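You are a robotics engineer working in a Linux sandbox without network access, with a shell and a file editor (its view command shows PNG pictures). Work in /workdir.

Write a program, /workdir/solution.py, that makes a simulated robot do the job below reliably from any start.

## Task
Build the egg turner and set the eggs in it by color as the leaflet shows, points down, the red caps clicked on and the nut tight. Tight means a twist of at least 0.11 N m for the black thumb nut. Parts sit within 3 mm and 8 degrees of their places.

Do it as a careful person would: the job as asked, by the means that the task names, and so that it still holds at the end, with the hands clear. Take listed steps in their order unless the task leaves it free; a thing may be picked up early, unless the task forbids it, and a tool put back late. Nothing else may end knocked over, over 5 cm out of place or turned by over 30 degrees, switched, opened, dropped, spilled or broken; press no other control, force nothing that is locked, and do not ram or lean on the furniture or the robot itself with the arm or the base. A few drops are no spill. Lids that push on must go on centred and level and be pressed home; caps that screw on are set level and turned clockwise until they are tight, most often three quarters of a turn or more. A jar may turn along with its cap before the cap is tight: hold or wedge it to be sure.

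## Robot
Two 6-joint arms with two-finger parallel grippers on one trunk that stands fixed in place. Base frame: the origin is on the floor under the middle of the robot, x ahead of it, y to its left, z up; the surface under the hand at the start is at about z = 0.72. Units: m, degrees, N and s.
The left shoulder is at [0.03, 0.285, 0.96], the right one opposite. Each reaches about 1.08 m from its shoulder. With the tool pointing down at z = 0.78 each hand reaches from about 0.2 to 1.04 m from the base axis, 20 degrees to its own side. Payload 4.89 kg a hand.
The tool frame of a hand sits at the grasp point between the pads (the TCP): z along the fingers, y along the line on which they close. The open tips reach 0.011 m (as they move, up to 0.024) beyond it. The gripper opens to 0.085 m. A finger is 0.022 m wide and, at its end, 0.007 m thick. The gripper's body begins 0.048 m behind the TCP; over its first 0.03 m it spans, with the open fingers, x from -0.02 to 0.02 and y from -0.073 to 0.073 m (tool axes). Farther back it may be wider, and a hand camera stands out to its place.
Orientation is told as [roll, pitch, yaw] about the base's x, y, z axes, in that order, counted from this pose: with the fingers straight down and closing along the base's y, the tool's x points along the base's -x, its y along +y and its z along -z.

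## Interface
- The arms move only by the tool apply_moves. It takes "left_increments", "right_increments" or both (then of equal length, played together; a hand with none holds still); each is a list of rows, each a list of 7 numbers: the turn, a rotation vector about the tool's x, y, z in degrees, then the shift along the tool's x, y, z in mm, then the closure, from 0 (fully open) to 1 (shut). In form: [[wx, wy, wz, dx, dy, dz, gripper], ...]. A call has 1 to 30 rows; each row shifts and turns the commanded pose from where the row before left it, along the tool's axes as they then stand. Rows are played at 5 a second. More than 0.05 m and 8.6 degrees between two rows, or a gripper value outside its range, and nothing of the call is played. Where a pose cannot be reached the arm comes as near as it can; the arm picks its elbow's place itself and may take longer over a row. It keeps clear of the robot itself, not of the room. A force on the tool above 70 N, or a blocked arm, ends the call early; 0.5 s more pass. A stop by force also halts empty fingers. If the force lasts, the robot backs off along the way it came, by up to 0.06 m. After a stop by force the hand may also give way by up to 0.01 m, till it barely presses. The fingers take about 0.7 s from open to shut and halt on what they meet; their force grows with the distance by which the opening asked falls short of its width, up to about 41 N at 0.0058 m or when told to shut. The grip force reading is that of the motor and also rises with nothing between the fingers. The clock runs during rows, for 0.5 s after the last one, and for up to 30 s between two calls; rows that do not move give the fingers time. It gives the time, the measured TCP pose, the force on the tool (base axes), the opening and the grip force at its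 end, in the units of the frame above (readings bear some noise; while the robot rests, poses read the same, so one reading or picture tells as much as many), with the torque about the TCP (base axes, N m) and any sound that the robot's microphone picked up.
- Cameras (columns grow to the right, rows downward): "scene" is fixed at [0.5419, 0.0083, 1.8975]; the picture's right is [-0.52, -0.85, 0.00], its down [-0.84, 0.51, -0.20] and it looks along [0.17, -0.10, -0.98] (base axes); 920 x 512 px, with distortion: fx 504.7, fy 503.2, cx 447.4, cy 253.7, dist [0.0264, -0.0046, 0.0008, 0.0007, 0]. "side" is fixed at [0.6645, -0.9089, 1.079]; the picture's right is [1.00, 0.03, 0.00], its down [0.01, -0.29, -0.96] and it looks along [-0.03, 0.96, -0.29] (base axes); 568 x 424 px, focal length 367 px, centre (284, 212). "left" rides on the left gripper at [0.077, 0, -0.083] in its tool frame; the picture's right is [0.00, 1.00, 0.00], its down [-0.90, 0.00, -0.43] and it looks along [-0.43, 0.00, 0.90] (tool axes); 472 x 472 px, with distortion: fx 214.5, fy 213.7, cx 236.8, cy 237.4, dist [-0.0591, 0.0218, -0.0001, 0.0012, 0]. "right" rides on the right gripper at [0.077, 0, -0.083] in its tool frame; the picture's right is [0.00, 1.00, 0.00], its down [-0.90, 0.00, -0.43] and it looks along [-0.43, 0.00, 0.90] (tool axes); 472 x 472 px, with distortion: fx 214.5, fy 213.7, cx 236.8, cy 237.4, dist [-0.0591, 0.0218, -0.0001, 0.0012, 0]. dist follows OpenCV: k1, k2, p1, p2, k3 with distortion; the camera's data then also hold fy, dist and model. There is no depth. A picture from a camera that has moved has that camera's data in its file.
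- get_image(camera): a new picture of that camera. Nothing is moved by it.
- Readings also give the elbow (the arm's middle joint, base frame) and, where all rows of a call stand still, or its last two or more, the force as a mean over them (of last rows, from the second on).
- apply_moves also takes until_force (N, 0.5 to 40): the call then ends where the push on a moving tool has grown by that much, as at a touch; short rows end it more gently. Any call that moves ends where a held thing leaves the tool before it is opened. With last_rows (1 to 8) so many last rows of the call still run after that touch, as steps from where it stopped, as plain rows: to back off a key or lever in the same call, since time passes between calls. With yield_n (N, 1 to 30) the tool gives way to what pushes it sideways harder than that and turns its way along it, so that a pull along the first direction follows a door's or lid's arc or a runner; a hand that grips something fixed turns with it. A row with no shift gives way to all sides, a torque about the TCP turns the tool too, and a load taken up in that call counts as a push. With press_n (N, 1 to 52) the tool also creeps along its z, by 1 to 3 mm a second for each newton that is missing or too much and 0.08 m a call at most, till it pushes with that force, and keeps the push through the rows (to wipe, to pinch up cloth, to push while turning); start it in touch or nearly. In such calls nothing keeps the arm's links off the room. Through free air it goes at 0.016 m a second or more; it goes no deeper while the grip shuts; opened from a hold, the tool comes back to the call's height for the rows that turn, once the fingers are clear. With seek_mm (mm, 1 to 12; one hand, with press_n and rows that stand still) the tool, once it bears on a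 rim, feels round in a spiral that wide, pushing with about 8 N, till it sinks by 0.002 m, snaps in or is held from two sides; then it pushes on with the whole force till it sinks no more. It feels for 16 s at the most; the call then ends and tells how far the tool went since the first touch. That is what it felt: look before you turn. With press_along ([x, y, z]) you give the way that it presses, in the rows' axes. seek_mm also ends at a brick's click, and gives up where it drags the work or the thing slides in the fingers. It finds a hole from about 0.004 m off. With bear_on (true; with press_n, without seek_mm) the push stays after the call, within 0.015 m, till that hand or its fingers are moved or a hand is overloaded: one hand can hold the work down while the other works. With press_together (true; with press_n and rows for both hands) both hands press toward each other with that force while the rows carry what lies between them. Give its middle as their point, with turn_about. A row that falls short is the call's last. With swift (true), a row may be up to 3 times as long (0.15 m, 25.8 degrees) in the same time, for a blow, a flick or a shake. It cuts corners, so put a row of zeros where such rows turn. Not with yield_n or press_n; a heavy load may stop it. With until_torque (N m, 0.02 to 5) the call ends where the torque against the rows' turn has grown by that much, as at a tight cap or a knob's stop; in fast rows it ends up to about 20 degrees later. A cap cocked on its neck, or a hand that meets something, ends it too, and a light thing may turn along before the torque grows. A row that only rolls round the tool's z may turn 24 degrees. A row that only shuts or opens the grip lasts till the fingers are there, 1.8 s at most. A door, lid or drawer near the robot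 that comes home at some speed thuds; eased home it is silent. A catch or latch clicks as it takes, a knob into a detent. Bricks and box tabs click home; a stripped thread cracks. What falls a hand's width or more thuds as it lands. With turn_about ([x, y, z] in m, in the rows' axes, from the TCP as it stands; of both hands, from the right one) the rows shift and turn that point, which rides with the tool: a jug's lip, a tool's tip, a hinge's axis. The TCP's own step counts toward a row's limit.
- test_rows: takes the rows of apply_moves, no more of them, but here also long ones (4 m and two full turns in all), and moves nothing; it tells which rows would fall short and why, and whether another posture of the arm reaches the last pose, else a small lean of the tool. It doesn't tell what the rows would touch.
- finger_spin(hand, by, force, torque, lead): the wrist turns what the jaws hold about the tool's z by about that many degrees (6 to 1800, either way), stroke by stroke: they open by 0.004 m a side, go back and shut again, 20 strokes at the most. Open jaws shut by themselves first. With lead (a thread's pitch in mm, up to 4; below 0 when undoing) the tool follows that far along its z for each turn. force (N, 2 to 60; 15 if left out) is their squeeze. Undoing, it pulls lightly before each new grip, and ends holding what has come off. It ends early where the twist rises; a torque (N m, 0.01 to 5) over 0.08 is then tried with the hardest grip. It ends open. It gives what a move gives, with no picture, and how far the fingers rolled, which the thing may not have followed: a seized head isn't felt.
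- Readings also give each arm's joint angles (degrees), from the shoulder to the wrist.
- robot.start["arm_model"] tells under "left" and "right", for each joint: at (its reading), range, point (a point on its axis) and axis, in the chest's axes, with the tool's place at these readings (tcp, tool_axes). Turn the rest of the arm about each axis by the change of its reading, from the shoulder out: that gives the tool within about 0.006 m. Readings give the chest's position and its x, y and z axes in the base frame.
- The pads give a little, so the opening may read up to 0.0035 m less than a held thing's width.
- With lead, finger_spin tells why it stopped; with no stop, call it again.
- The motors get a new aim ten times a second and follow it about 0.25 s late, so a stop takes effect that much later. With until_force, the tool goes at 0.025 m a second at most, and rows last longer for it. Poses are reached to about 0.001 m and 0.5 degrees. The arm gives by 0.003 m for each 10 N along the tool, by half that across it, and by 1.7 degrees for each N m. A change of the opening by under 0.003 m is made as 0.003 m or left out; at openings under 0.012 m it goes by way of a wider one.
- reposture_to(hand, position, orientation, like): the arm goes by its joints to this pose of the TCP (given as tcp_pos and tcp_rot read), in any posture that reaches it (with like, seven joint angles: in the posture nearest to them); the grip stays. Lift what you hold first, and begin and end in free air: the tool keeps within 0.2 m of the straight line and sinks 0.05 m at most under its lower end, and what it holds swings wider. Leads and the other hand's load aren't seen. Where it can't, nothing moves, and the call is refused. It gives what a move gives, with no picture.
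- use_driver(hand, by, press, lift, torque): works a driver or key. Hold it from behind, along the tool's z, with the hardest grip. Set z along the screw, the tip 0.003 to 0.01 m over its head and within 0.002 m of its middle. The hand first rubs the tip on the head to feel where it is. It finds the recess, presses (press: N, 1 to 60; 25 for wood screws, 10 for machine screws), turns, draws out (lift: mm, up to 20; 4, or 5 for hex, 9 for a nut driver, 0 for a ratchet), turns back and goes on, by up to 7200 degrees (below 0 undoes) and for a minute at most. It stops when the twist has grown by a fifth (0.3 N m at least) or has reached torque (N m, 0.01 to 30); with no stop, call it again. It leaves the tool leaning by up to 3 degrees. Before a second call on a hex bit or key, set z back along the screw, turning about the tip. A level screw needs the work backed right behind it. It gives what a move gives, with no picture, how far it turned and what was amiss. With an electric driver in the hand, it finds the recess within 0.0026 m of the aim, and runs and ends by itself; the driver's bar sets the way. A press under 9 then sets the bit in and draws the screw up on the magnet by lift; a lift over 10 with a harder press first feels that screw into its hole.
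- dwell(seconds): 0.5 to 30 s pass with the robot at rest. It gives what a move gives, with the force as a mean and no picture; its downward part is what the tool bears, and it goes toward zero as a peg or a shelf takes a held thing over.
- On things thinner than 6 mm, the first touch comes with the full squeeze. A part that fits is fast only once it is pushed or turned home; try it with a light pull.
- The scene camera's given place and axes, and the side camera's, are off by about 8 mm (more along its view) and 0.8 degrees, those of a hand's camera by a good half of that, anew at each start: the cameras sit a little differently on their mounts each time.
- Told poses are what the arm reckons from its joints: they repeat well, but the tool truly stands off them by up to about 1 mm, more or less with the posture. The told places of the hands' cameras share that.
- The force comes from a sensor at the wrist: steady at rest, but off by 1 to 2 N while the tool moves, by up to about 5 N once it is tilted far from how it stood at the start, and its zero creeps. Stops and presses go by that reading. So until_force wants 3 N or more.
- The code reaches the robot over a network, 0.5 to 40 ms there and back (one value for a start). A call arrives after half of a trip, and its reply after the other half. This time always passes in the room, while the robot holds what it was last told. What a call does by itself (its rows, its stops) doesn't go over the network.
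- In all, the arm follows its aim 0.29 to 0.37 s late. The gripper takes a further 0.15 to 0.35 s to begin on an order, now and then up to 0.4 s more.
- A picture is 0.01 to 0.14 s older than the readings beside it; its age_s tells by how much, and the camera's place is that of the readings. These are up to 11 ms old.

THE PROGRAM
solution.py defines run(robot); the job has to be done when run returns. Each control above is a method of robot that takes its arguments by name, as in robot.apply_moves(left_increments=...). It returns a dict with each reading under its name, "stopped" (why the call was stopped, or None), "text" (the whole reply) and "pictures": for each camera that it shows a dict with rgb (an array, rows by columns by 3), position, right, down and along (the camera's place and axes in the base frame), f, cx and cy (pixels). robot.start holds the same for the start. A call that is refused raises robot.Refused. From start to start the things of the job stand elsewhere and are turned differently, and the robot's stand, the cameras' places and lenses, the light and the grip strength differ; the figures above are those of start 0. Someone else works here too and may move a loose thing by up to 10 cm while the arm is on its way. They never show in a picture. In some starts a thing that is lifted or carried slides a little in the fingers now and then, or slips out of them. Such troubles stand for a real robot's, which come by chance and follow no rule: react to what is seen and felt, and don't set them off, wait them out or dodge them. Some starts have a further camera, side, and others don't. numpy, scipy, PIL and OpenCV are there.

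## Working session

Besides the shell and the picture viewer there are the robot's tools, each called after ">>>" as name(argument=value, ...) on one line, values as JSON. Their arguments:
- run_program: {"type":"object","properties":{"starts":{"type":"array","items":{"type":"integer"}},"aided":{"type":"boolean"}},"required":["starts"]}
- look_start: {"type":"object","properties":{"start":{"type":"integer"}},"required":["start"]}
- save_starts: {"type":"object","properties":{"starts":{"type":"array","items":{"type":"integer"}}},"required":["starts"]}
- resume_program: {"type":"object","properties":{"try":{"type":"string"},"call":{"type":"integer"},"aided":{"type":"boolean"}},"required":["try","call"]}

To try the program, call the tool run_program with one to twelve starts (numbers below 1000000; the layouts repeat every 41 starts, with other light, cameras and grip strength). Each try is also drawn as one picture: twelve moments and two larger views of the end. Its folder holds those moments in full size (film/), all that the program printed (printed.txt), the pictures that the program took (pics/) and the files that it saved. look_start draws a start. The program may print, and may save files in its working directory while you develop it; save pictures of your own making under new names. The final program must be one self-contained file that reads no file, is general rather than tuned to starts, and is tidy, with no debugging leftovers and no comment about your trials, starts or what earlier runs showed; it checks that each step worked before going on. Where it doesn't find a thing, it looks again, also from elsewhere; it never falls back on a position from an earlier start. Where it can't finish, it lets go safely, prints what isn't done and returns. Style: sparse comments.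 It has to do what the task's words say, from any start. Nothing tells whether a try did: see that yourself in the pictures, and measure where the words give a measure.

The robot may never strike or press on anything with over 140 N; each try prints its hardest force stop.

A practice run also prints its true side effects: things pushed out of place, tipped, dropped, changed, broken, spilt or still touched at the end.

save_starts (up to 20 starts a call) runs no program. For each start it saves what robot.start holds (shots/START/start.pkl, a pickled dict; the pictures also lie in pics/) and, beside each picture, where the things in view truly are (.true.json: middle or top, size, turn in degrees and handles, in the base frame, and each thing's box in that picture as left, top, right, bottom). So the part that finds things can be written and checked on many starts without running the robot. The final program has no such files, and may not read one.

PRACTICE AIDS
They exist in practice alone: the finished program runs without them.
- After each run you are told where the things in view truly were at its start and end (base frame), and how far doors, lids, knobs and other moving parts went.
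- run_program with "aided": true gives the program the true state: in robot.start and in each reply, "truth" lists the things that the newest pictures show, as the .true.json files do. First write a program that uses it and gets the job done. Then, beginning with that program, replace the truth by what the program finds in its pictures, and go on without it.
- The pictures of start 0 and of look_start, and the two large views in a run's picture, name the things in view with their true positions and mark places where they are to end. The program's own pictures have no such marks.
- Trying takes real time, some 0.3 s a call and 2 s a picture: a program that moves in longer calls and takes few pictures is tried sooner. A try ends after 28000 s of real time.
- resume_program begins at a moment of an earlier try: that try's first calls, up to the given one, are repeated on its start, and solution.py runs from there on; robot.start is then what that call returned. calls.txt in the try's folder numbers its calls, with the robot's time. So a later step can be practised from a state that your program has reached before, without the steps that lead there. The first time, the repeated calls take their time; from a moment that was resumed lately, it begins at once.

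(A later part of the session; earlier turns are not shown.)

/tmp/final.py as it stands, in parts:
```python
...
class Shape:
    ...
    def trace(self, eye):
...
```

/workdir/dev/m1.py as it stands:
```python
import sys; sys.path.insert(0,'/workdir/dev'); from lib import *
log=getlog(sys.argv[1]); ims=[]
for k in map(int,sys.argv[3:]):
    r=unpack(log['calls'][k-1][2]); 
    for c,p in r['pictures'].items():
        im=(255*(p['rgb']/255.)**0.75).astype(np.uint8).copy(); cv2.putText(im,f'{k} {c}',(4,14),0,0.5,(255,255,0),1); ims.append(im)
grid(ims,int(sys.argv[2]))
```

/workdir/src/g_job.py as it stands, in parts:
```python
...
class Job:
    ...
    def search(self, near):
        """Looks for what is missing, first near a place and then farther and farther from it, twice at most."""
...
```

```bash
cd /workdir; sed -n 214,256p runs/031_start1011/trace.txt | cut -c1-200; python3 dev/m1.py 031_start1011 4 265 267 272 274 276 279 281 286 296 301 303 305 2>&1 | tail -3; cat runs/031_start1011/calls.txt | sed -n 260,310p | cut -c1-120
```

```text
[259 736.3]    fit blue egg score 0.87 sharp 0.89 seen 0.92 moved [ 0.09 -0.21  0.13] [-1.49  0.2   0.03]
[262 739.2]  gripped 42.0 force 4.7
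[265 759.2]  SLID [-3.03  0.03 -1.15] [-0.01 -4.37  0.  ]
[265 759.2]    fit frame score 0.88 sharp 0.89 seen 0.26 moved [-0.05  0.2  -0.02] [ 0.    0.   -0.04]
[265 759.2]  lined up False blue egg [-33.79  34.46  66.34] lean [-0.11 -4.41]
[267 761.2]    fit frame score 0.86 sharp 0.87 seen 0.23 moved [ 0.24  0.06 -0.01] [ 0.    0.01 -0.  ]
[268 762.6]  lined up True blue egg [-36.79  35.16  60.06] lean [ 0.2  -0.23]
[269 762.6]    apply_moves {'until_force': 5} z 791.7 F [0.3, -0.5, -0.8] open 0.042 stopped in row 3 (left hand): the force on the tool changed by as much
[269 763.7]  lowered to 16.4 blue egg [-36.89  34.96  58.96] lean [ 0.2  -0.23]
[269 763.7]  inserted True blue egg [-36.89  34.96  58.96] lean [ 0.2  -0.23]
[272 766.3]    fit blue egg score 0.41 sharp 0.46 seen 1.00 moved [-0.91 -0.35 -0.03] [0.15 0.05 0.  ]
[272 766.3]  put blue egg [-37.91  34.65  42.57] lean [0.15 0.05]
[272 766.3] === ATTEMPT back white egg
[274 769.1]    fit white egg score 0.55 sharp 0.56 seen 1.00 moved [11.94  7.81  0.08] [-0.75  0.8   0.07]
[274 769.1]  pick left cost 0.7 at [716.34 -45.05 771.08] lean 2 roll 10 thing lean 2
[275 769.1]    apply_moves {'until_force': 5} z 771.7 F [0.3, 0.1, 0.4] open 0.0588 
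[276 773.6]    fit white egg score 0.49 sharp 0.49 seen 1.00 moved [-0.11 -0.07  0.02] [-2.4   1.48  0.86]
[279 776.3]  SLID [ 1.62  0.07 -0.01] [ 0.02  9.97 -0.  ]
[279 776.3]  gripped 43.5 force 9.2
[281 783.6]    fit frame score 0.92 sharp 0.94 seen 0.14 moved [0.38 0.02 0.04] [-0.   -0.    0.02]
[282 784.9]  lined up True white egg [ 36.91 -34.57  60.65] lean [-0.07 -0.17]
[283 784.9]    apply_moves {'until_force': 5} z 778.1 F [0.1, -0.3, 0.2] open 0.0435 stopped in row 10 (left hand): the force on the tool changed by as muc
[283 787.5]  lowered to 1.1 white egg [ 37.8  -34.57  43.65] lean [-0.07 -0.17]
[283 787.5]  inserted True white egg [ 37.8  -34.57  43.65] lean [-0.07 -0.17]
[286 790.1]    fit white egg score 0.64 sharp 0.66 seen 1.00 moved [0.3  0.45 0.06] [-0.42  0.35  0.  ]
[286 790.1]  put white egg [ 37.3  -34.55  42.66] lean [-0.42  0.35]
[286 790.1] === ATTEMPT front white egg
[288 793.5]    fit white egg score 0.95 sharp 0.95 seen 1.00 moved [ 1.09  0.1  -0.06] [-0.52  0.51 -0.  ]
[288 793.5]  pick left cost 0.7 at [441.53 -55.69 761.5 ] lean 2 roll 9 thing lean 2
[289 793.5]    apply_moves {'until_force': 5} z 761.0 F [0.1, 0.3, 0.3] open 0.0588 
[290 797.6]    fit white egg score 0.90 sharp 0.90 seen 1.00 moved [-0.09 -0.09 -0.4 ] [-0.41  0.88  0.03]
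[293 800.3]  gripped 42.0 force 5.5
[296 812.5]  SLID [ 0.38 -0.01  2.46] [0.02 1.97 0.  ]
[296 812.5]    fit frame score 0.90 sharp 0.90 seen 0.24 moved [-0.31 -0.35 -0.04] [-0.    0.   -0.09]
[297 814.0]  lined up True white egg [-37.04 -34.82  60.28] lean [0.11 0.17]
[298 814.0]    apply_moves {'until_force': 5} z 778.0 F [0.7, 0.2, 1.5] open 0.042 
[298 816.7]  lowered to -1.0 white egg [-37.05 -34.93  41.58] lean [0.11 0.17]
[298 816.7]  inserted True white egg [-37.05 -34.93  41.58] lean [0.11 0.17]
[301 819.4]    fit white egg score 0.77 sharp 0.92 seen 1.00 moved [-0.64  0.37 -0.05] [-0.35 -0.23 -0.  ]
[301 819.4]  put white egg [-37.64 -34.63  42.55] lean [-0.35 -0.23]
[301 819.4] === REVIEW
[323 852.7]    cradle 1 True cradle [ -0.19 -34.65  20.11] lean [0.25 0.07] yaw 0.1
[323 852.7]    cradle 2 True cradle [ 0.13 34.83 20.04] lean [0.06 0.09] yaw 0.0
260 738.1 s apply_moves
261 739.2 s apply_moves
262 739.2 s get_image
263 754.9 s apply_moves
264 759.2 s apply_moves
265 759.3 s get_image
266 761.2 s apply_moves
267 761.2 s get_image
268 762.6 s apply_moves
269 763.7 s apply_moves
270 765.0 s apply_moves
271 766.3 s apply_moves
272 766.4 s get_image
273 769.1 s apply_moves
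274 769.1 s get_image
275 773.6 s apply_moves
276 773.6 s get_image
277 775.1 s apply_moves
278 776.3 s apply_moves
279 776.3 s get_image
280 783.6 s apply_moves
281 783.6 s get_image
282 784.9 s apply_moves
283 787.5 s apply_moves
284 788.8 s apply_moves
285 790.1 s apply_moves
286 790.2 s get_image
287 793.5 s apply_moves
288 793.5 s get_image
289 797.6 s apply_moves
290 797.6 s get_image
291 799.2 s apply_moves
292 800.3 s apply_moves
293 800.4 s get_image
294 810.0 s apply_moves
295 812.5 s apply_moves
296 812.6 s get_image
297 814.0 s apply_moves
298 816.7 s apply_moves
299 818.1 s apply_moves
300 819.4 s apply_moves
301 819.4 s get_image
302 823.1 s apply_moves
303 823.1 s get_image
304 826.9 s apply_moves
305 826.9 s get_image
306 830.7 s apply_moves
307 830.8 s get_image
308 834.4 s apply_moves
309 834.4 s get_image
310 837.0 s apply_moves
```

View /tmp/a.png

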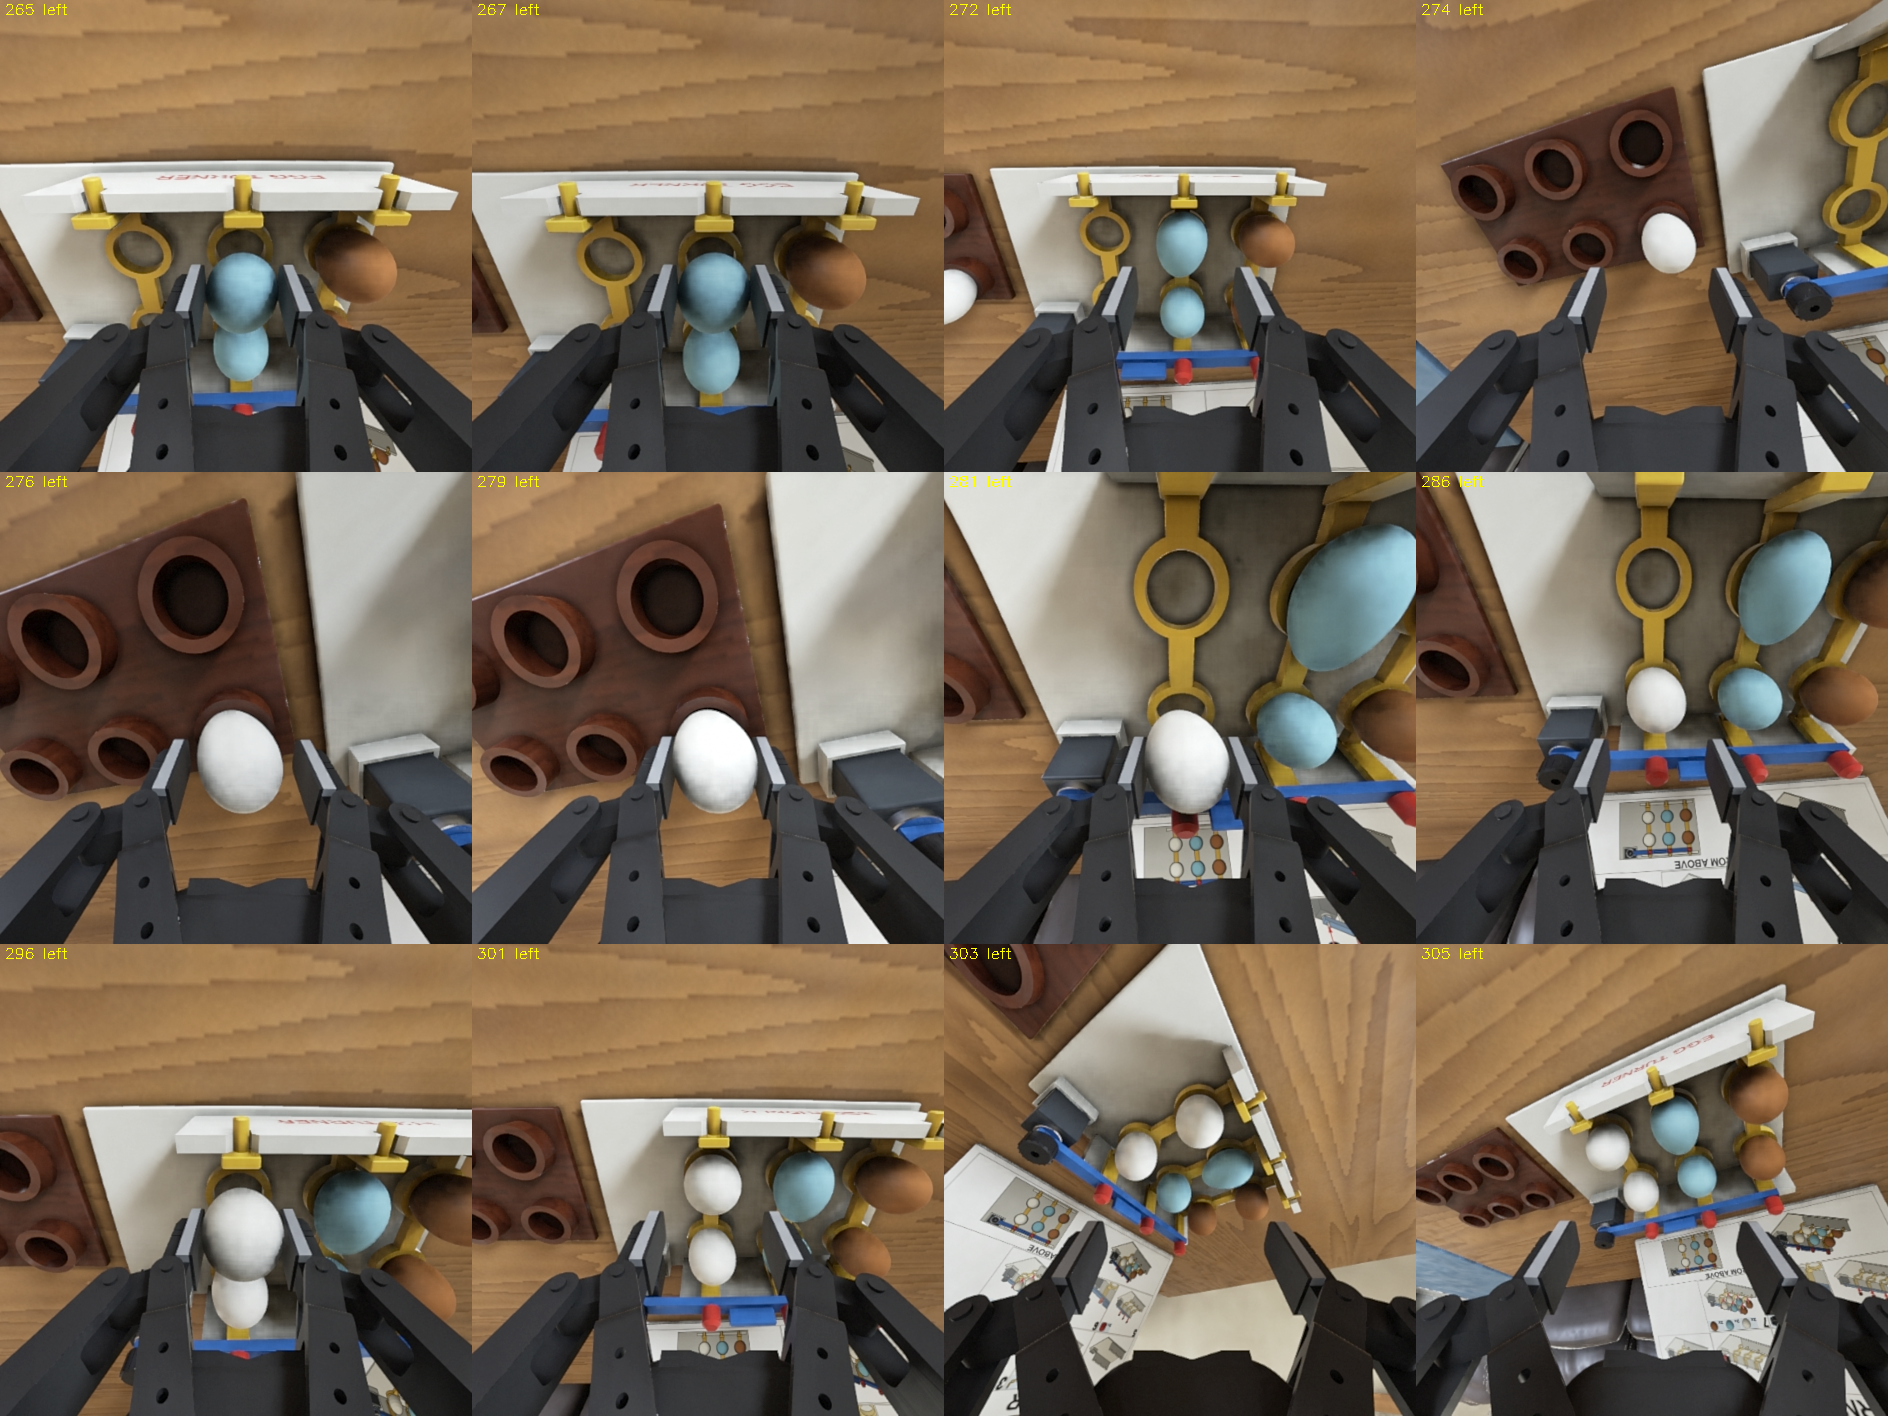

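```bash
cd /workdir; for r in 031_start1009 031_start1013; do echo == $r; awk '/ATTEMPT motor/{f=1} /ATTEMPT link bar/{f=0} f' runs/$r/trace.txt | cut -c1-180; done
```

```text
== 031_start1009
[122 238.2] === ATTEMPT motor
[126 251.5]    fit motor score 0.80 sharp 0.84 seen 1.00 moved [ 0.04 -0.05  0.05] [  -0.      0.   -179.91]
[126 251.5]  pick right cost 0.9 at [ 878.05 -185.72  769.54] lean 0 roll 29 thing lean 0
[127 251.5]    apply_moves {'until_force': 5} z 771.6 F [-0.4, 1.0, 0.5] open 0.0461 
[128 255.6]    fit motor score 0.71 sharp 0.75 seen 1.00 moved [-0.34  0.33  0.1 ] [ 0.   -0.   -0.57]
[131 259.1]  gripped 29.9 force 39.4
[133 264.2]    fit frame score 0.07 sharp 0.36 seen 0.41 moved [-1.02 -0.61  0.01] [ 0.    0.   -0.04]
[133 264.2] !!! MISHAP the frame seems to have moved
[133 264.2] == SET DOWN
[136 277.8]  SLID [ 0.02  0.06 16.1 ] [ 0.01 -0.25  0.05]
[136 277.8]  lined up False motor [-285.29   -3.4     3.44] lean [0.76 0.02] yaw 105.0
[141 282.9]  lined up True motor [-285.4    -5.21    7.8 ] lean [0.19 0.32] yaw 105.0
[142 282.9]    apply_moves {'until_force': 5} z 788.2 F [0.7, 0.6, 0.2] open 0.0299 stopped in row 6 (right hand): the force on the tool changed by as muc
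[142 284.7]  lowered to 0.9 motor [-284.84   -4.74    0.8 ] lean [-0.27  0.1 ] yaw 105.0
[142 284.7]  inserted True motor [-284.84   -4.74    0.8 ] lean [-0.27  0.1 ] yaw 105.0
[145 287.2]    fit motor score 0.81 sharp 0.87 seen 1.00 moved [0.12 0.56 0.05] [0.63 0.26 0.2 ]
[145 287.2]  put motor [-284.74   -3.92   -0.07] lean [0.63 0.28] yaw 105.2
[154 303.6] == BEARINGS [784.12  36.66] 4.9092706630852705
[154 303.6] === ATTEMPT motor
[156 306.6]    fit motor score 0.80 sharp 0.86 seen 1.00 moved [-0.19  0.22  0.03] [ 0.    0.   -0.52]
[156 306.6]  pick right cost 0.4 at [504.95  -4.23 769.82] lean 0 roll 74 thing lean 1
[157 306.6]    apply_moves {'until_force': 5} z 769.4 F [-0.2, 1.4, 0.2] open 0.0461 
[158 310.4]    fit motor score 0.75 sharp 0.80 seen 1.00 moved [ 0.09 -0.11  0.03] [-0.  -0.   0.2]
[161 314.0]  gripped 29.9 force 40.1
[164 328.5]    fit frame score 0.83 sharp 0.86 seen 0.40 moved [-0.02  0.03 -0.03] [ 0. -0. -0.]
[166 330.0]    fit frame score 0.89 sharp 0.91 seen 0.35 moved [-0.04  0.25 -0.03] [ 0.   -0.   -0.01]
[167 331.3]  lined up True motor [  75.25 -105.46   25.51] lean [0.07 0.08] yaw 90.2
[168 331.3]    apply_moves {'until_force': 5} z 777.5 F [0.4, 1.0, -0.4] open 0.0299 stopped in row 11 (right hand): the force on the tool changed by as mu
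[168 334.2]  lowered to 0.2 motor [  75.14 -105.55    8.21] lean [0.07 0.07] yaw 89.7
[169 334.2]  inserted True motor [  75.31 -105.56    8.39] lean [0.13 0.06] yaw 89.7
[172 337.1]    fit motor score 0.51 sharp 0.69 seen 0.78 moved [ 0.43 -0.81  0.02] [ 0.8   0.04 -0.47]
[172 337.1]  put motor [  75.38 -105.31    8.02] lean [ 0.8  -0.03] yaw 89.5
== 031_start1013
[119 214.9] === ATTEMPT motor
[122 223.7]    fit motor score 0.80 sharp 0.80 seen 1.00 moved [-0.83 -0.31  0.02] [-0.   -0.    0.04]
[122 223.7]  pick right cost 0.8 at [ 727.82 -397.37  769.74] lean 0 roll 24 thing lean 0
[123 223.7]    apply_moves {'until_force': 5} z 769.7 F [0.3, 0.4, 0.3] open 0.0456 
[124 227.6]    fit motor score 0.73 sharp 0.78 seen 1.00 moved [-0.17 -0.29  0.04] [ 0.  -0.   0.1]
[127 230.4]  gripped 30.1 force 36.0
[130 246.4]  SLID [-7.09 -0.06 15.94] [-0.04  7.15  0.01]
[130 246.4]    fit frame score 0.01 sharp 0.13 seen 0.47 moved [-0.11 -0.35 -0.01] [ 0. -0.  0.]
[130 246.4] !!! MISHAP the frame seems to have moved
[130 246.4] == SET DOWN
[136 260.5]  lined up True motor [-269.38 -105.03    8.63] lean [0.16 0.04] yaw 104.8
[137 260.5]    apply_moves {'until_force': 5} z 784.3 F [-1.1, -0.6, 2.9] open 0.0301 
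[137 262.8]  lowered to -0.5 motor [-269.21 -103.92   -0.25] lean [0.25 0.07] yaw 104.8
[137 262.8]  inserted True motor [-269.21 -103.92   -0.25] lean [0.25 0.07] yaw 104.8
[140 265.7]    fit motor score 0.82 sharp 0.89 seen 1.00 moved [ 0.45 -0.66 -0.09] [ 0.27  0.2  -0.01]
[140 265.7]  put motor [-269.21 -105.27    0.15] lean [0.27 0.24] yaw 105.0
[149 282.5] == BEARINGS [745.7  135.84] 7.7678074255640785
[149 282.5] === ATTEMPT motor
[151 285.1]    fit motor score 0.73 sharp 0.83 seen 1.00 moved [-0.31 -0.06 -0.05] [ 0.   -0.    0.17]
[151 285.1]  pick right cost 0.3 at [470.17  -5.72 769.6 ] lean 0 roll 73 thing lean 0
[152 285.1]    apply_moves {'until_force': 5} z 770.4 F [-0.1, -0.1, 0.7] open 0.0465 
[153 289.1]    fit motor score 0.75 sharp 0.81 seen 1.00 moved [ 0.04  0.27 -0.12] [-0.   -0.   -0.42]
[156 292.5]  gripped 30.1 force 35.6
[159 305.8]    fit frame score 0.71 sharp 0.81 seen 0.46 moved [ 0.48  0.15 -0.14] [ 0.   -0.    0.04]
[161 307.3]    fit frame score 0.80 sharp 0.87 seen 0.40 moved [ 0.11 -0.1  -0.1 ] [ 0.   -0.   -0.07]
[162 308.6]  lined up True motor [  74.61 -104.29   24.59] lean [ 0.19 -0.01] yaw 90.0
[163 308.6]    apply_moves {'until_force': 5} z 778.3 F [-0.6, 0.1, 0.0] open 0.0301 stopped in row 10 (right hand): the force on the tool changed by as mu
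[163 311.4]  lowered to -0.0 motor [  75.16 -104.7     7.99] lean [0.29 0.09] yaw 90.0
[164 311.4]  inserted True motor [  75.01 -104.73    8.23] lean [0.3  0.07] yaw 90.0
[167 314.4]    fit motor score 0.60 sharp 0.76 seen 0.78 moved [ 0.07 -0.38 -0.05] [ 0.49  0.01 -0.25]
[167 314.4]  put motor [  75.06 -105.06    7.95] lean [ 0.49 -0.06] yaw 89.7
```

```bash
cd /workdir; cat src/d_arm.py; cat dev/wrap.py; cat dev/p4.py
```

```text
# ---------------------------------------------------------------- arms

DOWN = np.diag([-1.0, 1.0, -1.0])
UPPER_ARM, FOREARM, WRIST_OFFSET, WRIST_LINK, HAND = 425.0, 392.0, 134.0, 100.0, 242.0


def hand_pose(p, yaw=0.0, pitch=0.0):
    """Pitch leans the hand about its closing axis; above zero the camera's side goes down."""
    return pose(p, turn(Z * yaw) @ turn(Y * -pitch) @ DOWN)


def backed(T, by):
    """A tool pose moved up as steeply as the plane between its jaws allows."""
    return shifted(T, unit(Z - T[2, 1] * T[:3, 1]) * by)


class Arm:
    """Joints stick a little short of their aim, so moves start between the pose asked and the one reached."""

    def __init__(self, robot, side):
        self.robot, self.side = robot, side
        self.sign = 1 if side == "left" else -1
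        base = robot.start["arm_model"][side]["point"][0]
        self.shoulder = 1000 * (np.array(base) + robot.start["chest position"])
        self.camera, self.bias, self.miss, self.closure = Camera(), np.zeros(6), np.zeros(6), 0.0
        self.held, self.hold, self.gripped, self.heard = None, None, 0.0, ""
        self.read(robot.start)

    def read(self, reply):
        R = Rotation.from_euler("xyz", reply[self.side + "_tcp_rot"], degrees=True).as_matrix() @ DOWN
        self.reply, self.reading = reply, pose(1000 * np.array(reply[self.side + "_tcp_pos"]), R)
        self.opening = 1000 * reply[self.side + "_opening"]
        self.heard += str(reply.get("heard") or "")
        if self.held:
            self.held.at = self.now @ self.hold

    @property
    def now(self):
        return moved(self.reading, self.bias)

    def look(self):
        """Takes a picture; its camera's place also trims the readings of the tool's pose."""
        view = View(self.robot.get_image(camera=self.side)["pictures"][self.side], self.camera, self.opening)
        self.bias = difference(view.tool, self.reading)
        if self.held:
            self.held.at = self.now @ self.hold
        return view

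    def solve(self, T):
        """Inverse kinematics: the reach left over, the wrist's roll, the arm's azimuth and its joints' places."""
        z = T[:3, 2]
        wrist = T[:3, 3] - HAND * z - self.shoulder
        azimuth = np.arctan2(wrist[1], wrist[0]) + self.sign * np.arcsin(WRIST_OFFSET / max(norm(wrist[:2]), 150))
        out, across = np.array([[np.cos(azimuth), np.sin(azimuth), 0], [-np.sin(azimuth), np.cos(azimuth), 0]])
        link = unit(np.cross(z, across))
        end = wrist - WRIST_LINK * link
        span = np.hypot(end @ out, end[2])
        roll = -np.degrees(np.arctan2(link @ T[:3, 1], -link @ T[:3, 0]))
        slack = min(UPPER_ARM + FOREARM - span, span - 220, 300 * (0.85 - abs(z @ across)))
        lift = np.arctan2(end[2], end @ out) + np.arccos(
            np.clip((span ** 2 + UPPER_ARM ** 2 - FOREARM ** 2) / (2 * span * UPPER_ARM), -1, 1))
        elbow = UPPER_ARM * (np.cos(lift) * out + np.sin(lift) * Z)
        joints = self.shoulder + np.array([wrist, end, end + self.sign * WRIST_OFFSET * across, elbow])
        return slack, roll, np.degrees(azimuth), joints

    def reaches(self, T, slack=2.0):
        left, roll = self.solve(T)[:2]
        return left >= slack and abs(roll) <= 171

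    def within_reach(self, T, slack=3.0):
        for _ in range(4):
            left = self.solve(T)[0]
            if left >= slack - 0.3 or norm(T[:2, 3] - self.shoulder[:2]) < 600:
                break
            T = shifted(T, unit((self.shoulder - T[:3, 3]) * (1, 1, 0)) * (slack - left))
        return T

    def coordinates(self, T):
        """Place, lean and yaw of a pose, the yaw counted the way the wrist can turn."""
        lean = swing(-Z, T[:3, 2])
        yaw = yaw_of(turn(-lean) @ T[:3, :3] @ DOWN)
        _, roll, azimuth, _ = self.solve(T)
        return np.r_[T[:3, 3], lean[:2], azimuth + roll + wrap(yaw - azimuth - roll)]

    @staticmethod
    def pose_at(c):
        return pose(c[:3], turn([c[3], c[4], 0]) @ turn(Z * c[5]) @ DOWN)

    def between(self, A, B, step=45.0, spin=8.0):
        a, b = self.coordinates(A), self.coordinates(B)
        count = int(np.ceil(max(norm((b - a)[:3]) / step, (norm((b - a)[3:5]) + abs((b - a)[5])) / spin, 1e-6)))
        return [self.within_reach(self.pose_at(a + (b - a) * k / count), 0.5) for k in range(1, count)] + [B]

    def rows(self, poses):
        out, last = [], moved(self.now, 0.7 * self.miss)
        for T in poses:
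            step = inv(last) @ T
            w = turn_of(step[:3, :3])
            parts = int(np.ceil(max(norm(step[:3, 3]) / 49.5, norm(w) / 8.5, 1e-6)))
            for k in range(parts):
                shift = turn(w * k / parts).T @ step[:3, 3] / parts
                out.append([*np.round(np.r_[w / parts, shift], 5).tolist(), self.closure])
            last = T
        return out

    def still(self, count):
        return [[0, 0, 0, 0, 0, 0, self.closure]] * count

    def note(self, reply, asked=None):
        self.read(reply)
        reached = asked is not None and not reply["stopped"] and within(asked, self.now, 3, 1.2)
        self.miss = difference(asked, self.now) if reached else np.zeros(6)

    def play(self, poses, partner=None, **options):
        """Moves through the poses; partner is the other arm with its poses. Gives why it stopped, if it did."""
        paths = dict([(self, poses)] + ([partner] if partner else []))
        plans = {arm: arm.rows(path) for arm, path in paths.items()}
        count = max(map(len, plans.values())) + 1
        for start in range(0, count, 30):
            batch = {arm.side + "_increments": (rows + arm.still(count))[start:min(count, start + 30)]
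                     for arm, rows in plans.items()}
            reply = self.robot.apply_moves(**batch, **options)
            for arm, path in paths.items():
                arm.note(reply, path[-1])
            if reply["stopped"]:
                break
        return reply["stopped"]

    def go(self, T, step=45.0, **options):
        return self.play(self.between(self.now, T, step), **options)

    def rise(self, height):
        """Goes up; open jaws keep to their plane so as not to brush what lies between them."""
        return self.play([self.within_reach((raised if self.held else backed)(self.now, h), 1.0)
                          for h in np.linspace(0, height, int(height / 30) + 2)[1:]])

    def shape_jaws(self, opening):
        self.closure = float(np.clip(1 - opening / OPEN, 0, 1))

    def jaws(self, opening):
        self.shape_jaws(opening)
        asked = moved(self.now, self.miss)
        self.note(self.robot.apply_moves(**{self.side + "_increments": self.still(1)}), asked)

    def press(self, force, rows, **options):
        down = (self.now[:3, :3].T @ -Z).tolist()
        self.note(self.robot.apply_moves(**{self.side + "_increments": self.still(rows)}, press_n=force,
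                                         press_along=down, **options))

    def spin(self, degrees, torque, pitch):
        """Turns what is between the jaws clockwise and leaves them open. Gives why it stopped, if it did."""
        self.note(self.robot.finger_spin(hand=self.side, by=degrees, force=15, torque=torque, lead=pitch))
        self.shape_jaws(self.opening)
        return self.reply["stopped"] or ""


# ---------------------------------------------------------------- dev only
import pickle as _pickle, time as _time, traceback as _tb, os as _os
np.set_printoptions(precision=2, suppress=True, linewidth=220)
_LOG, _SNAPS, _TRACE, _JOB = [], {}, [], []
_KINDS = {k.name: k for k in [FRAME, LEAFLET, *LOOKS]}


def _say(*a):
    t = _JOB[0].active.reply['time_s'] if _JOB else 0
    _TRACE.append(f'[{len(_LOG)} {t}] ' + ' '.join(str(x) for x in a))
    if _os.environ.get('ECHO'): print(_TRACE[-1])


def _pack(r):
    r = dict(r)
    if r.get('pictures'):
        r['pictures'] = {c: {**p, 'rgb': cv2.imencode('.png', np.ascontiguousarray(p['rgb']))[1]} for c, p in r['pictures'].items() if c in ('left', 'right')}
    return r


class _Robot:
    def __init__(self, robot):
        self.robot, self.start, self.Refused = robot, robot.start, robot.Refused

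    def __getattr__(self, name):
        def call(**kw):
            try:
                r = getattr(self.robot, name)(**kw)
            except self.Refused as e:
                _LOG.append((name, kw, {'refused': str(e)})); _say('REFUSED', name, e); raise
            _LOG.append((name, kw, r if REPLAY else _pack(r)))
            opts = {k: v for k, v in kw.items() if 'increments' not in k and k != 'press_along'}
            extra = {k: v for k, v in r.items() if not k.startswith(('left', 'right', 'chest')) and k not in ('text', 'pictures', 'truth', 'time_s') and v}
            extra.pop('stops so far', 0)
            if name != 'get_image' and (extra or opts):
                s = 'right' if 'right_increments' in kw or kw.get('hand') == 'right' else 'left'
                lines = [l for l in r['text'].split('\n') if not l.startswith(('left', 'right', 'chest', 'time_s'))]
                _say('  ', name, opts, 'z %.1f' % (1000 * r[s + '_tcp_pos'][2]), 'F', r[s + '_ft_force'], 'open', r[s + '_opening'], ' | '.join(l[:70] if 'as was asked' in l else l for l in lines))
            return r
        return call


def _snap(job):
    idx = lambda t: None if t is None else next(i for i, x in enumerate(job.scene.things) if x is t)
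    return _pickle.dumps(dict(things=[(t.kind.name, t.at, idx(t.base), t.seat, t.lost) for t in job.scene.things], table=job.scene.table,
        cams=[(a.camera.fix, a.camera.wood, a.bias, a.closure, idx(a.held), a.hold, getattr(a, 'gripped', 0)) for a in job.arms],
        active=job.arms.index(job.active), steps=[idx(s.thing) for s in job.steps], fast=[s.fast for s in job.steps]))


def _restore(job, blob):
    d = _pickle.loads(blob); sc = job.scene
    sc.things = [Thing(_KINDS[n], at) for n, at, *_ in d['things']]; get = lambda i: None if i is None else sc.things[i]
    for t, (_, _, b, seat, lost) in zip(sc.things, d['things']): t.base, t.seat, t.lost = get(b), seat, lost
    sc.table, sc.frame = d['table'], sc.of(FRAME)[0]
    for a, c in zip(job.arms, d['cams']): a.camera.fix, a.camera.wood, a.bias, a.closure, h, a.hold, a.gripped = c; a.held = get(h)
    job.active, job.steps = job.arms[d['active']], leaflet_steps(sc.frame)
    for k, (s, i) in enumerate(zip(job.steps, d['steps'])):
        s.thing = get(i); s.fast = d['fast'][k] if 'fast' in d else s.fast or i is not None
        if 'fast' not in d and s.thing and not s.kind.period: sc.move(s.thing, s.pose(0))


def _rel(job, t):
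    T = inv(job.scene.frame.at) @ t.at
    return f'{t.kind.name} {T[:3, 3]} lean {swing(Z, T[:3, 2])[:2]}' + (f' yaw {yaw_of(T):.1f}' if t.kind.period else '')


def _hook(cls, name, before=None, after=None):
    f = getattr(cls, name)
    def g(self, *a, **k):
        x = before(self, *a, **k) if before else None
        r = f(self, *a, **k)
        if after: after(self, r, x, *a, **k)
        return r
    setattr(cls, name, g)


def _attempt(job, step):
    _SNAPS[len(_LOG)] = _snap(job); _say('=== ATTEMPT', step.name)


_best_fit = best_fit
def best_fit(thing, views, prior, doubt, covers):
    f = _best_fit(thing, views, prior, doubt, covers)
    if len(views) == 1 or prior is not FLAT or thing.kind is FRAME or _os.environ.get('ALLFITS'):
        _say(f'   fit {thing.kind.name} score {f.score:.2f} sharp {f.sharp:.2f} seen {f.seen:.2f} moved', f.thing.middle - thing.middle, turn_of(f.at[:3, :3] @ thing.at[:3, :3].T))
    return f


_hook(Job, '__init__', after=lambda j, r, x, *a: _JOB.insert(0, j))
_hook(Job, 'attempt', _attempt)
_hook(Job, 'pick', lambda j, p: _say(f' pick {p.arm.side} cost {p.cost:.1f} at', p.grasp[:3, 3], f'lean {angle(p.grasp[:3, 2], -Z):.0f} roll {p.arm.solve(p.grasp)[1]:.0f} thing lean {p.thing.lean:.0f}'),
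      lambda j, r, x, p: _say(f' gripped {p.arm.gripped:.1f} force', p.arm.reply[p.arm.side + '_finger_force']))
_hook(Job, 'lower', after=lambda j, r, x, arm, *a, **k: _say(f' lowered to {r:.1f}', _rel(j, arm.held)))
_hook(Job, 'line_up', after=lambda j, r, x, arm, *a: _say(' lined up', r, _rel(j, arm.held)))
_hook(Job, 'insert', after=lambda j, r, x, arm, *a: _say(' inserted', r, _rel(j, arm.held)))
_hook(Job, 'slid', lambda j, arm, v: arm.held.at, lambda j, r, x, arm, v: r and _say(' SLID', arm.now[:3, :3].T @ (arm.held.middle - apply(x, arm.held.shape.centre)), arm.now[:3, :3].T @ difference(arm.held.at, x)[3:]))
_hook(Job, 'review', lambda j: (_SNAPS.__setitem__(len(_LOG), _snap(j)), _say('=== REVIEW')), lambda j, r, x: [_say('  ', s.name, s.done, s.thing and _rel(j, s.thing)) for s in j.steps])
_hook(Job, 'rearrange', lambda j, t: (_SNAPS.setdefault(len(_LOG), _snap(j)), _say('== REARRANGE', t.kind.name, t.middle, f'lean {t.lean:.0f}')))
_hook(Job, 'take_bearings', after=lambda j, r, x: _say('== BEARINGS', j.scene.frame.at[:2, 3], yaw_of(j.scene.frame.at)))
_hook(Job, 'set_down', lambda j, *a: _say('== SET DOWN'))
_hook(Job, 'put', lambda j, arm, *a: arm.held, lambda j, r, t, *a: _say(' put', _rel(j, t)))
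_hook(Job, 'search', lambda j, p, *a: j.scene.missing() and _say(' search', p, [k.name for k in j.scene.missing()]))
_hook(Scene, 'add', lambda s, t: _say('  add', t.kind.name, t.middle, f'lean {t.lean:.0f} yaw {yaw_of(t.at):.0f}'))
_hook(Mishap, '__init__', lambda m, *a: _say('!!! MISHAP', *a))
_work = Job.work
def _traced(job):
    try: _work(job)
    except Exception: _say(_tb.format_exc()); raise
Job.work = _traced
_run = run
RESUME = REPLAY = None


def run(robot):
    t0, r = _time.process_time(), _Robot(robot)
    if RESUME:
        old = _pickle.load(open(f'/workdir/runs/{RESUME[0]}/log.pkl', 'rb'))
        r.start = {**old['start'], **{k: v for k, v in robot.start.items() if k != 'pictures'}}
        Job.survey = lambda j: _restore(j, old['snaps'][RESUME[1]])
    try:
        _run(r)
    except Exception:
        _say(_tb.format_exc()); print(_tb.format_exc()[-200:])
    _say('END cpu %.0f' % (_time.process_time() - t0))
    if not REPLAY:
        _pickle.dump(dict(start=r.start if RESUME else _pack(r.start), calls=_LOG, snaps=_SNAPS, resume=RESUME), open('log.pkl', 'wb'))
        open('trace.txt', 'w').write('\n'.join(_TRACE) + '\n')
# low_route dry run for eggs, motor and nut: p4.py "[layouts]"
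import sys; _a=sys.argv; __name__='x'; exec(open('/workdir/dev/p1.py').read())
def dry(job,plan,goal):
    arm,thing=plan.arm,plan.thing; hold=hold_of(plan.grasp,thing); S=job.scene
    _,i,o=best_place(arm,thing,hold,goal,plan.pinch.width,S.besides(thing),arm.solve(plan.grasp)[1]); s=''
    if carried_low(thing):
        arm.reading=raised(plan.grasp,4); arm.held,arm.hold,arm.opening=thing,hold,plan.pinch.width; t=time.time()
        P=low_route(arm,raised(goal.pose(i),goal.entry+(SAG if thing.kind in EGGS else 15))@inv(hold),S); t=time.time()-t; arm.held=None
        if P is None: s='NONE'
        else:
            load=apply(hold,thing.shape.few); h=np.array([apply(T,load)[:,2].min()-TABLE for T in P])
            fine=[T for A,B in zip(P,P[1:]) for T in arm.between(A,B,3.0)]
            fine=[T for T in fine if norm((T-P[0])[:2,3])>4]
            g=[gap_to(apply(raised(T,-7),load),S.besides(thing),9.) for T in fine]
            s=f'(h{h.max():.0f} hi{(h>40).sum()} g{min(g):.1f})'
    thing.at=goal.pose(i); thing.base=goal.base; T=thing.at@inv(hold); arm.reading=raised(T,55); job.active=arm
    return arm.side[0].upper()+s
for n in eval(_a[1]):
    job,ok=layout(n); S=job.scene; job.steps=leaflet_steps(S.frame); pre=[]
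    for step in job.steps:
        for k in range(2):
            L=[t for t in S.of(step.kind) if t.kind in EGGS and t.lean>20]
            if L: pre.append(rearr(job,L[0],step) or 'FAIL')
    out=[dostep(job,step) for step in job.steps]
    print(n,*pre,'|',out[3],*out[8:],'FAIL' if 'FAIL' in ''.join(out) else '',flush=True)
```

```bash
cd /workdir; cat src/b_models.py | sed -n 55,115p; python3 - <<'E'
import glob,re,collections
out=collections.defaultdict(list)
for f in sorted(glob.glob('runs/0[123]*/trace.txt')):
    step=None
    for l in open(f):
        m=re.search(r'ATTEMPT (.*)',l)
        if m: step=m.group(1)
        m=re.search(r'REARRANGE (\D*)\[',l)
        if m: step=m.group(1)
        m=re.search(r'SLID \[(.*?)\] \[(.*?)\]',l)
        if m and step:
            a=[float(x) for x in m.group(1).split()]; b=[float(x) for x in m.group(2).split()]
            k=[w for w in('egg','cradle','motor','bar','cap','nut') if w in step][0]
            if max(map(abs,a))>3.5: out[k].append((f.split('/')[1],[round(x) for x in a],round(b[1])))
for k,v in out.items():
    print(k,len(v)); print('  ',*[f'{a[1]}{a[2]}' for a in v])
E
```

```text
            a, b = np.multiply([a, b], (1, s, 1))
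            solids.append(Box((-half, half), (-6.8, 6.8), (-6, norm(b - a) + 6), pose(a, turn(swing(Z, b - a)))))
    return Shape(solids, step=4.0)


class Kind:
    """Period is the turn after which it looks the same (0: round); rests are the ways it can lie, and from its tips
    it sinks into a more upright one; above steel it has not its own colour; slant is how far off level (as a sine)
    the jaws may close on it."""

    def __init__(self, name, shape, colour, period, rests=(), tips=(), steel=np.inf):
        self.name, self.shape, self.colour, self.period, self.steel = name, shape, colour, period, steel
        self.rests, self.tips = ([pose(Z * -(shape.points @ R[2]).min(), R) for R in map(turn, turns)]
                                 for turns in (((0, 0, 0), *rests), tips))
        self.slant = 0.52 if shape.round else 0.76
        if not shape.round:
            self.rests[0] = np.eye(4)


EGG_SHAPE = Shape([Ovoid(21.4, 28.5, 0.07)])
PADS = Kind("pads", Shape(pad_boxes(OPEN), step=1.0), "black", 180)
TOP = Kind("table top", Shape([Box((-400, 400), (-600, 600), (-30, 0))], step=50.0), "wood", 180)
FRAME = Kind("frame", frame_shape(), "white", 180)
LEAFLET = Kind("leaflet", Shape([Box((0, 9), (-205, 205), (0, 300), pose(R=turn(Y * 30))),
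                                 Box((5, 180), (-205, 205), (0, 3))], step=8.0), "white", 360)
BOARD = Kind("egg board", Shape([Box((-110, 110), (-72, 72), (0, 8))]
                                + [Tube(24, (8, 24), pose((x, y, 0)), bore=18) for x, y in CUPS], step=3.0),
             "board", 180)
CRADLE = Kind("cradle", cradle_shape(), "yellow", 180, [X * 110.7, X * -110.7],
              tips=[X * 43, X * -43, X * 137, X * -137], steel=45.1)
MOTOR = Kind("motor", Shape([Box((-19.5, 19.5), (-14.4, 14.4), (0, 51.7)), Tube(11, (51.7, 57.6), rims=(57.6,)),
                             Tube(3, (57.6, STUD_TOP), rims=(STUD_TOP,))], step=1.5),
             "black", 180, [X * 90, Y * 90], steel=51.8)
BAR = Kind("link bar", Shape([Box((-114, 114), (-7, 7), (0, 7)), Box((-20, 20), (-3, 3), (7, 22))],
                             [circle((x, 0, 7), 3.75, 1.2) for x in (-105, -35, 35, 105)]), "navy", 180, [X * 90])
CAP = Kind("cap", Shape([Tube(7.8, (0, 12.5)), Tube(4.8, (12.5, 15.6), rims=(15.6,))],
                        [circle((0, 0, 0), 3, 1.0)], step=1.0), "red", 0, [Y * 90, Y * 180])
NUT = Kind("thumb nut", Shape([Tube(12.8, (0, 12.2)), Tube(11.8, (12.2, 13.6), bore=3, rims=(13.6,))], step=1.0),
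           "black", 0, [Y * 90])
EGGS = [Kind(colour + " egg", EGG_SHAPE, colour, 0, [Y * 90]) for colour in EGG_ORDER]


class Thing:
    def __init__(self, kind, at):
        self.kind, self.shape, self.at = kind, kind.shape, at
        self.base, self.seat, self.lost, self.misses = None, None, False, 0

    @property
    def middle(self):
        return apply(self.at, self.shape.centre)

    @property
    def lean(self):
        return angle(self.at[:3, 2], Z)

    @property
    def points(self):
        return apply(self.at, self.shape.few)

    def distance(self, P):
        return self.shape.distance(apply(inv(self.at), P))
egg 7
   [4, 0, 7]7 [4, 0, 2]17 [-1, 0, 5]0 [-4, 0, -2]-15 [-2, 0, 4]0 [2, 0, 7]-1 [1, 0, 5]0
cradle 10
   [0, 0, 6]0 [0, 0, 4]0 [0, 0, 5]0 [-4, 0, 0]6 [0, 0, 6]-1 [0, 0, 4]0 [-1, 0, 6]-2 [1, 0, -6]0 [0, 0, 5]0 [0, 0, 4]0
motor 9
   [-2, 0, -5]-3 [5, 0, -1]-10 [0, 0, -4]-1 [0, 0, -4]-2 [0, 0, 5]-1 [0, 0, 4]1 [0, 0, 6]-1 [0, 0, 16]0 [-7, 0, 16]7
bar 1
   [2, 0, 4]0
nut 1
   [-1, 0, -5]0
```

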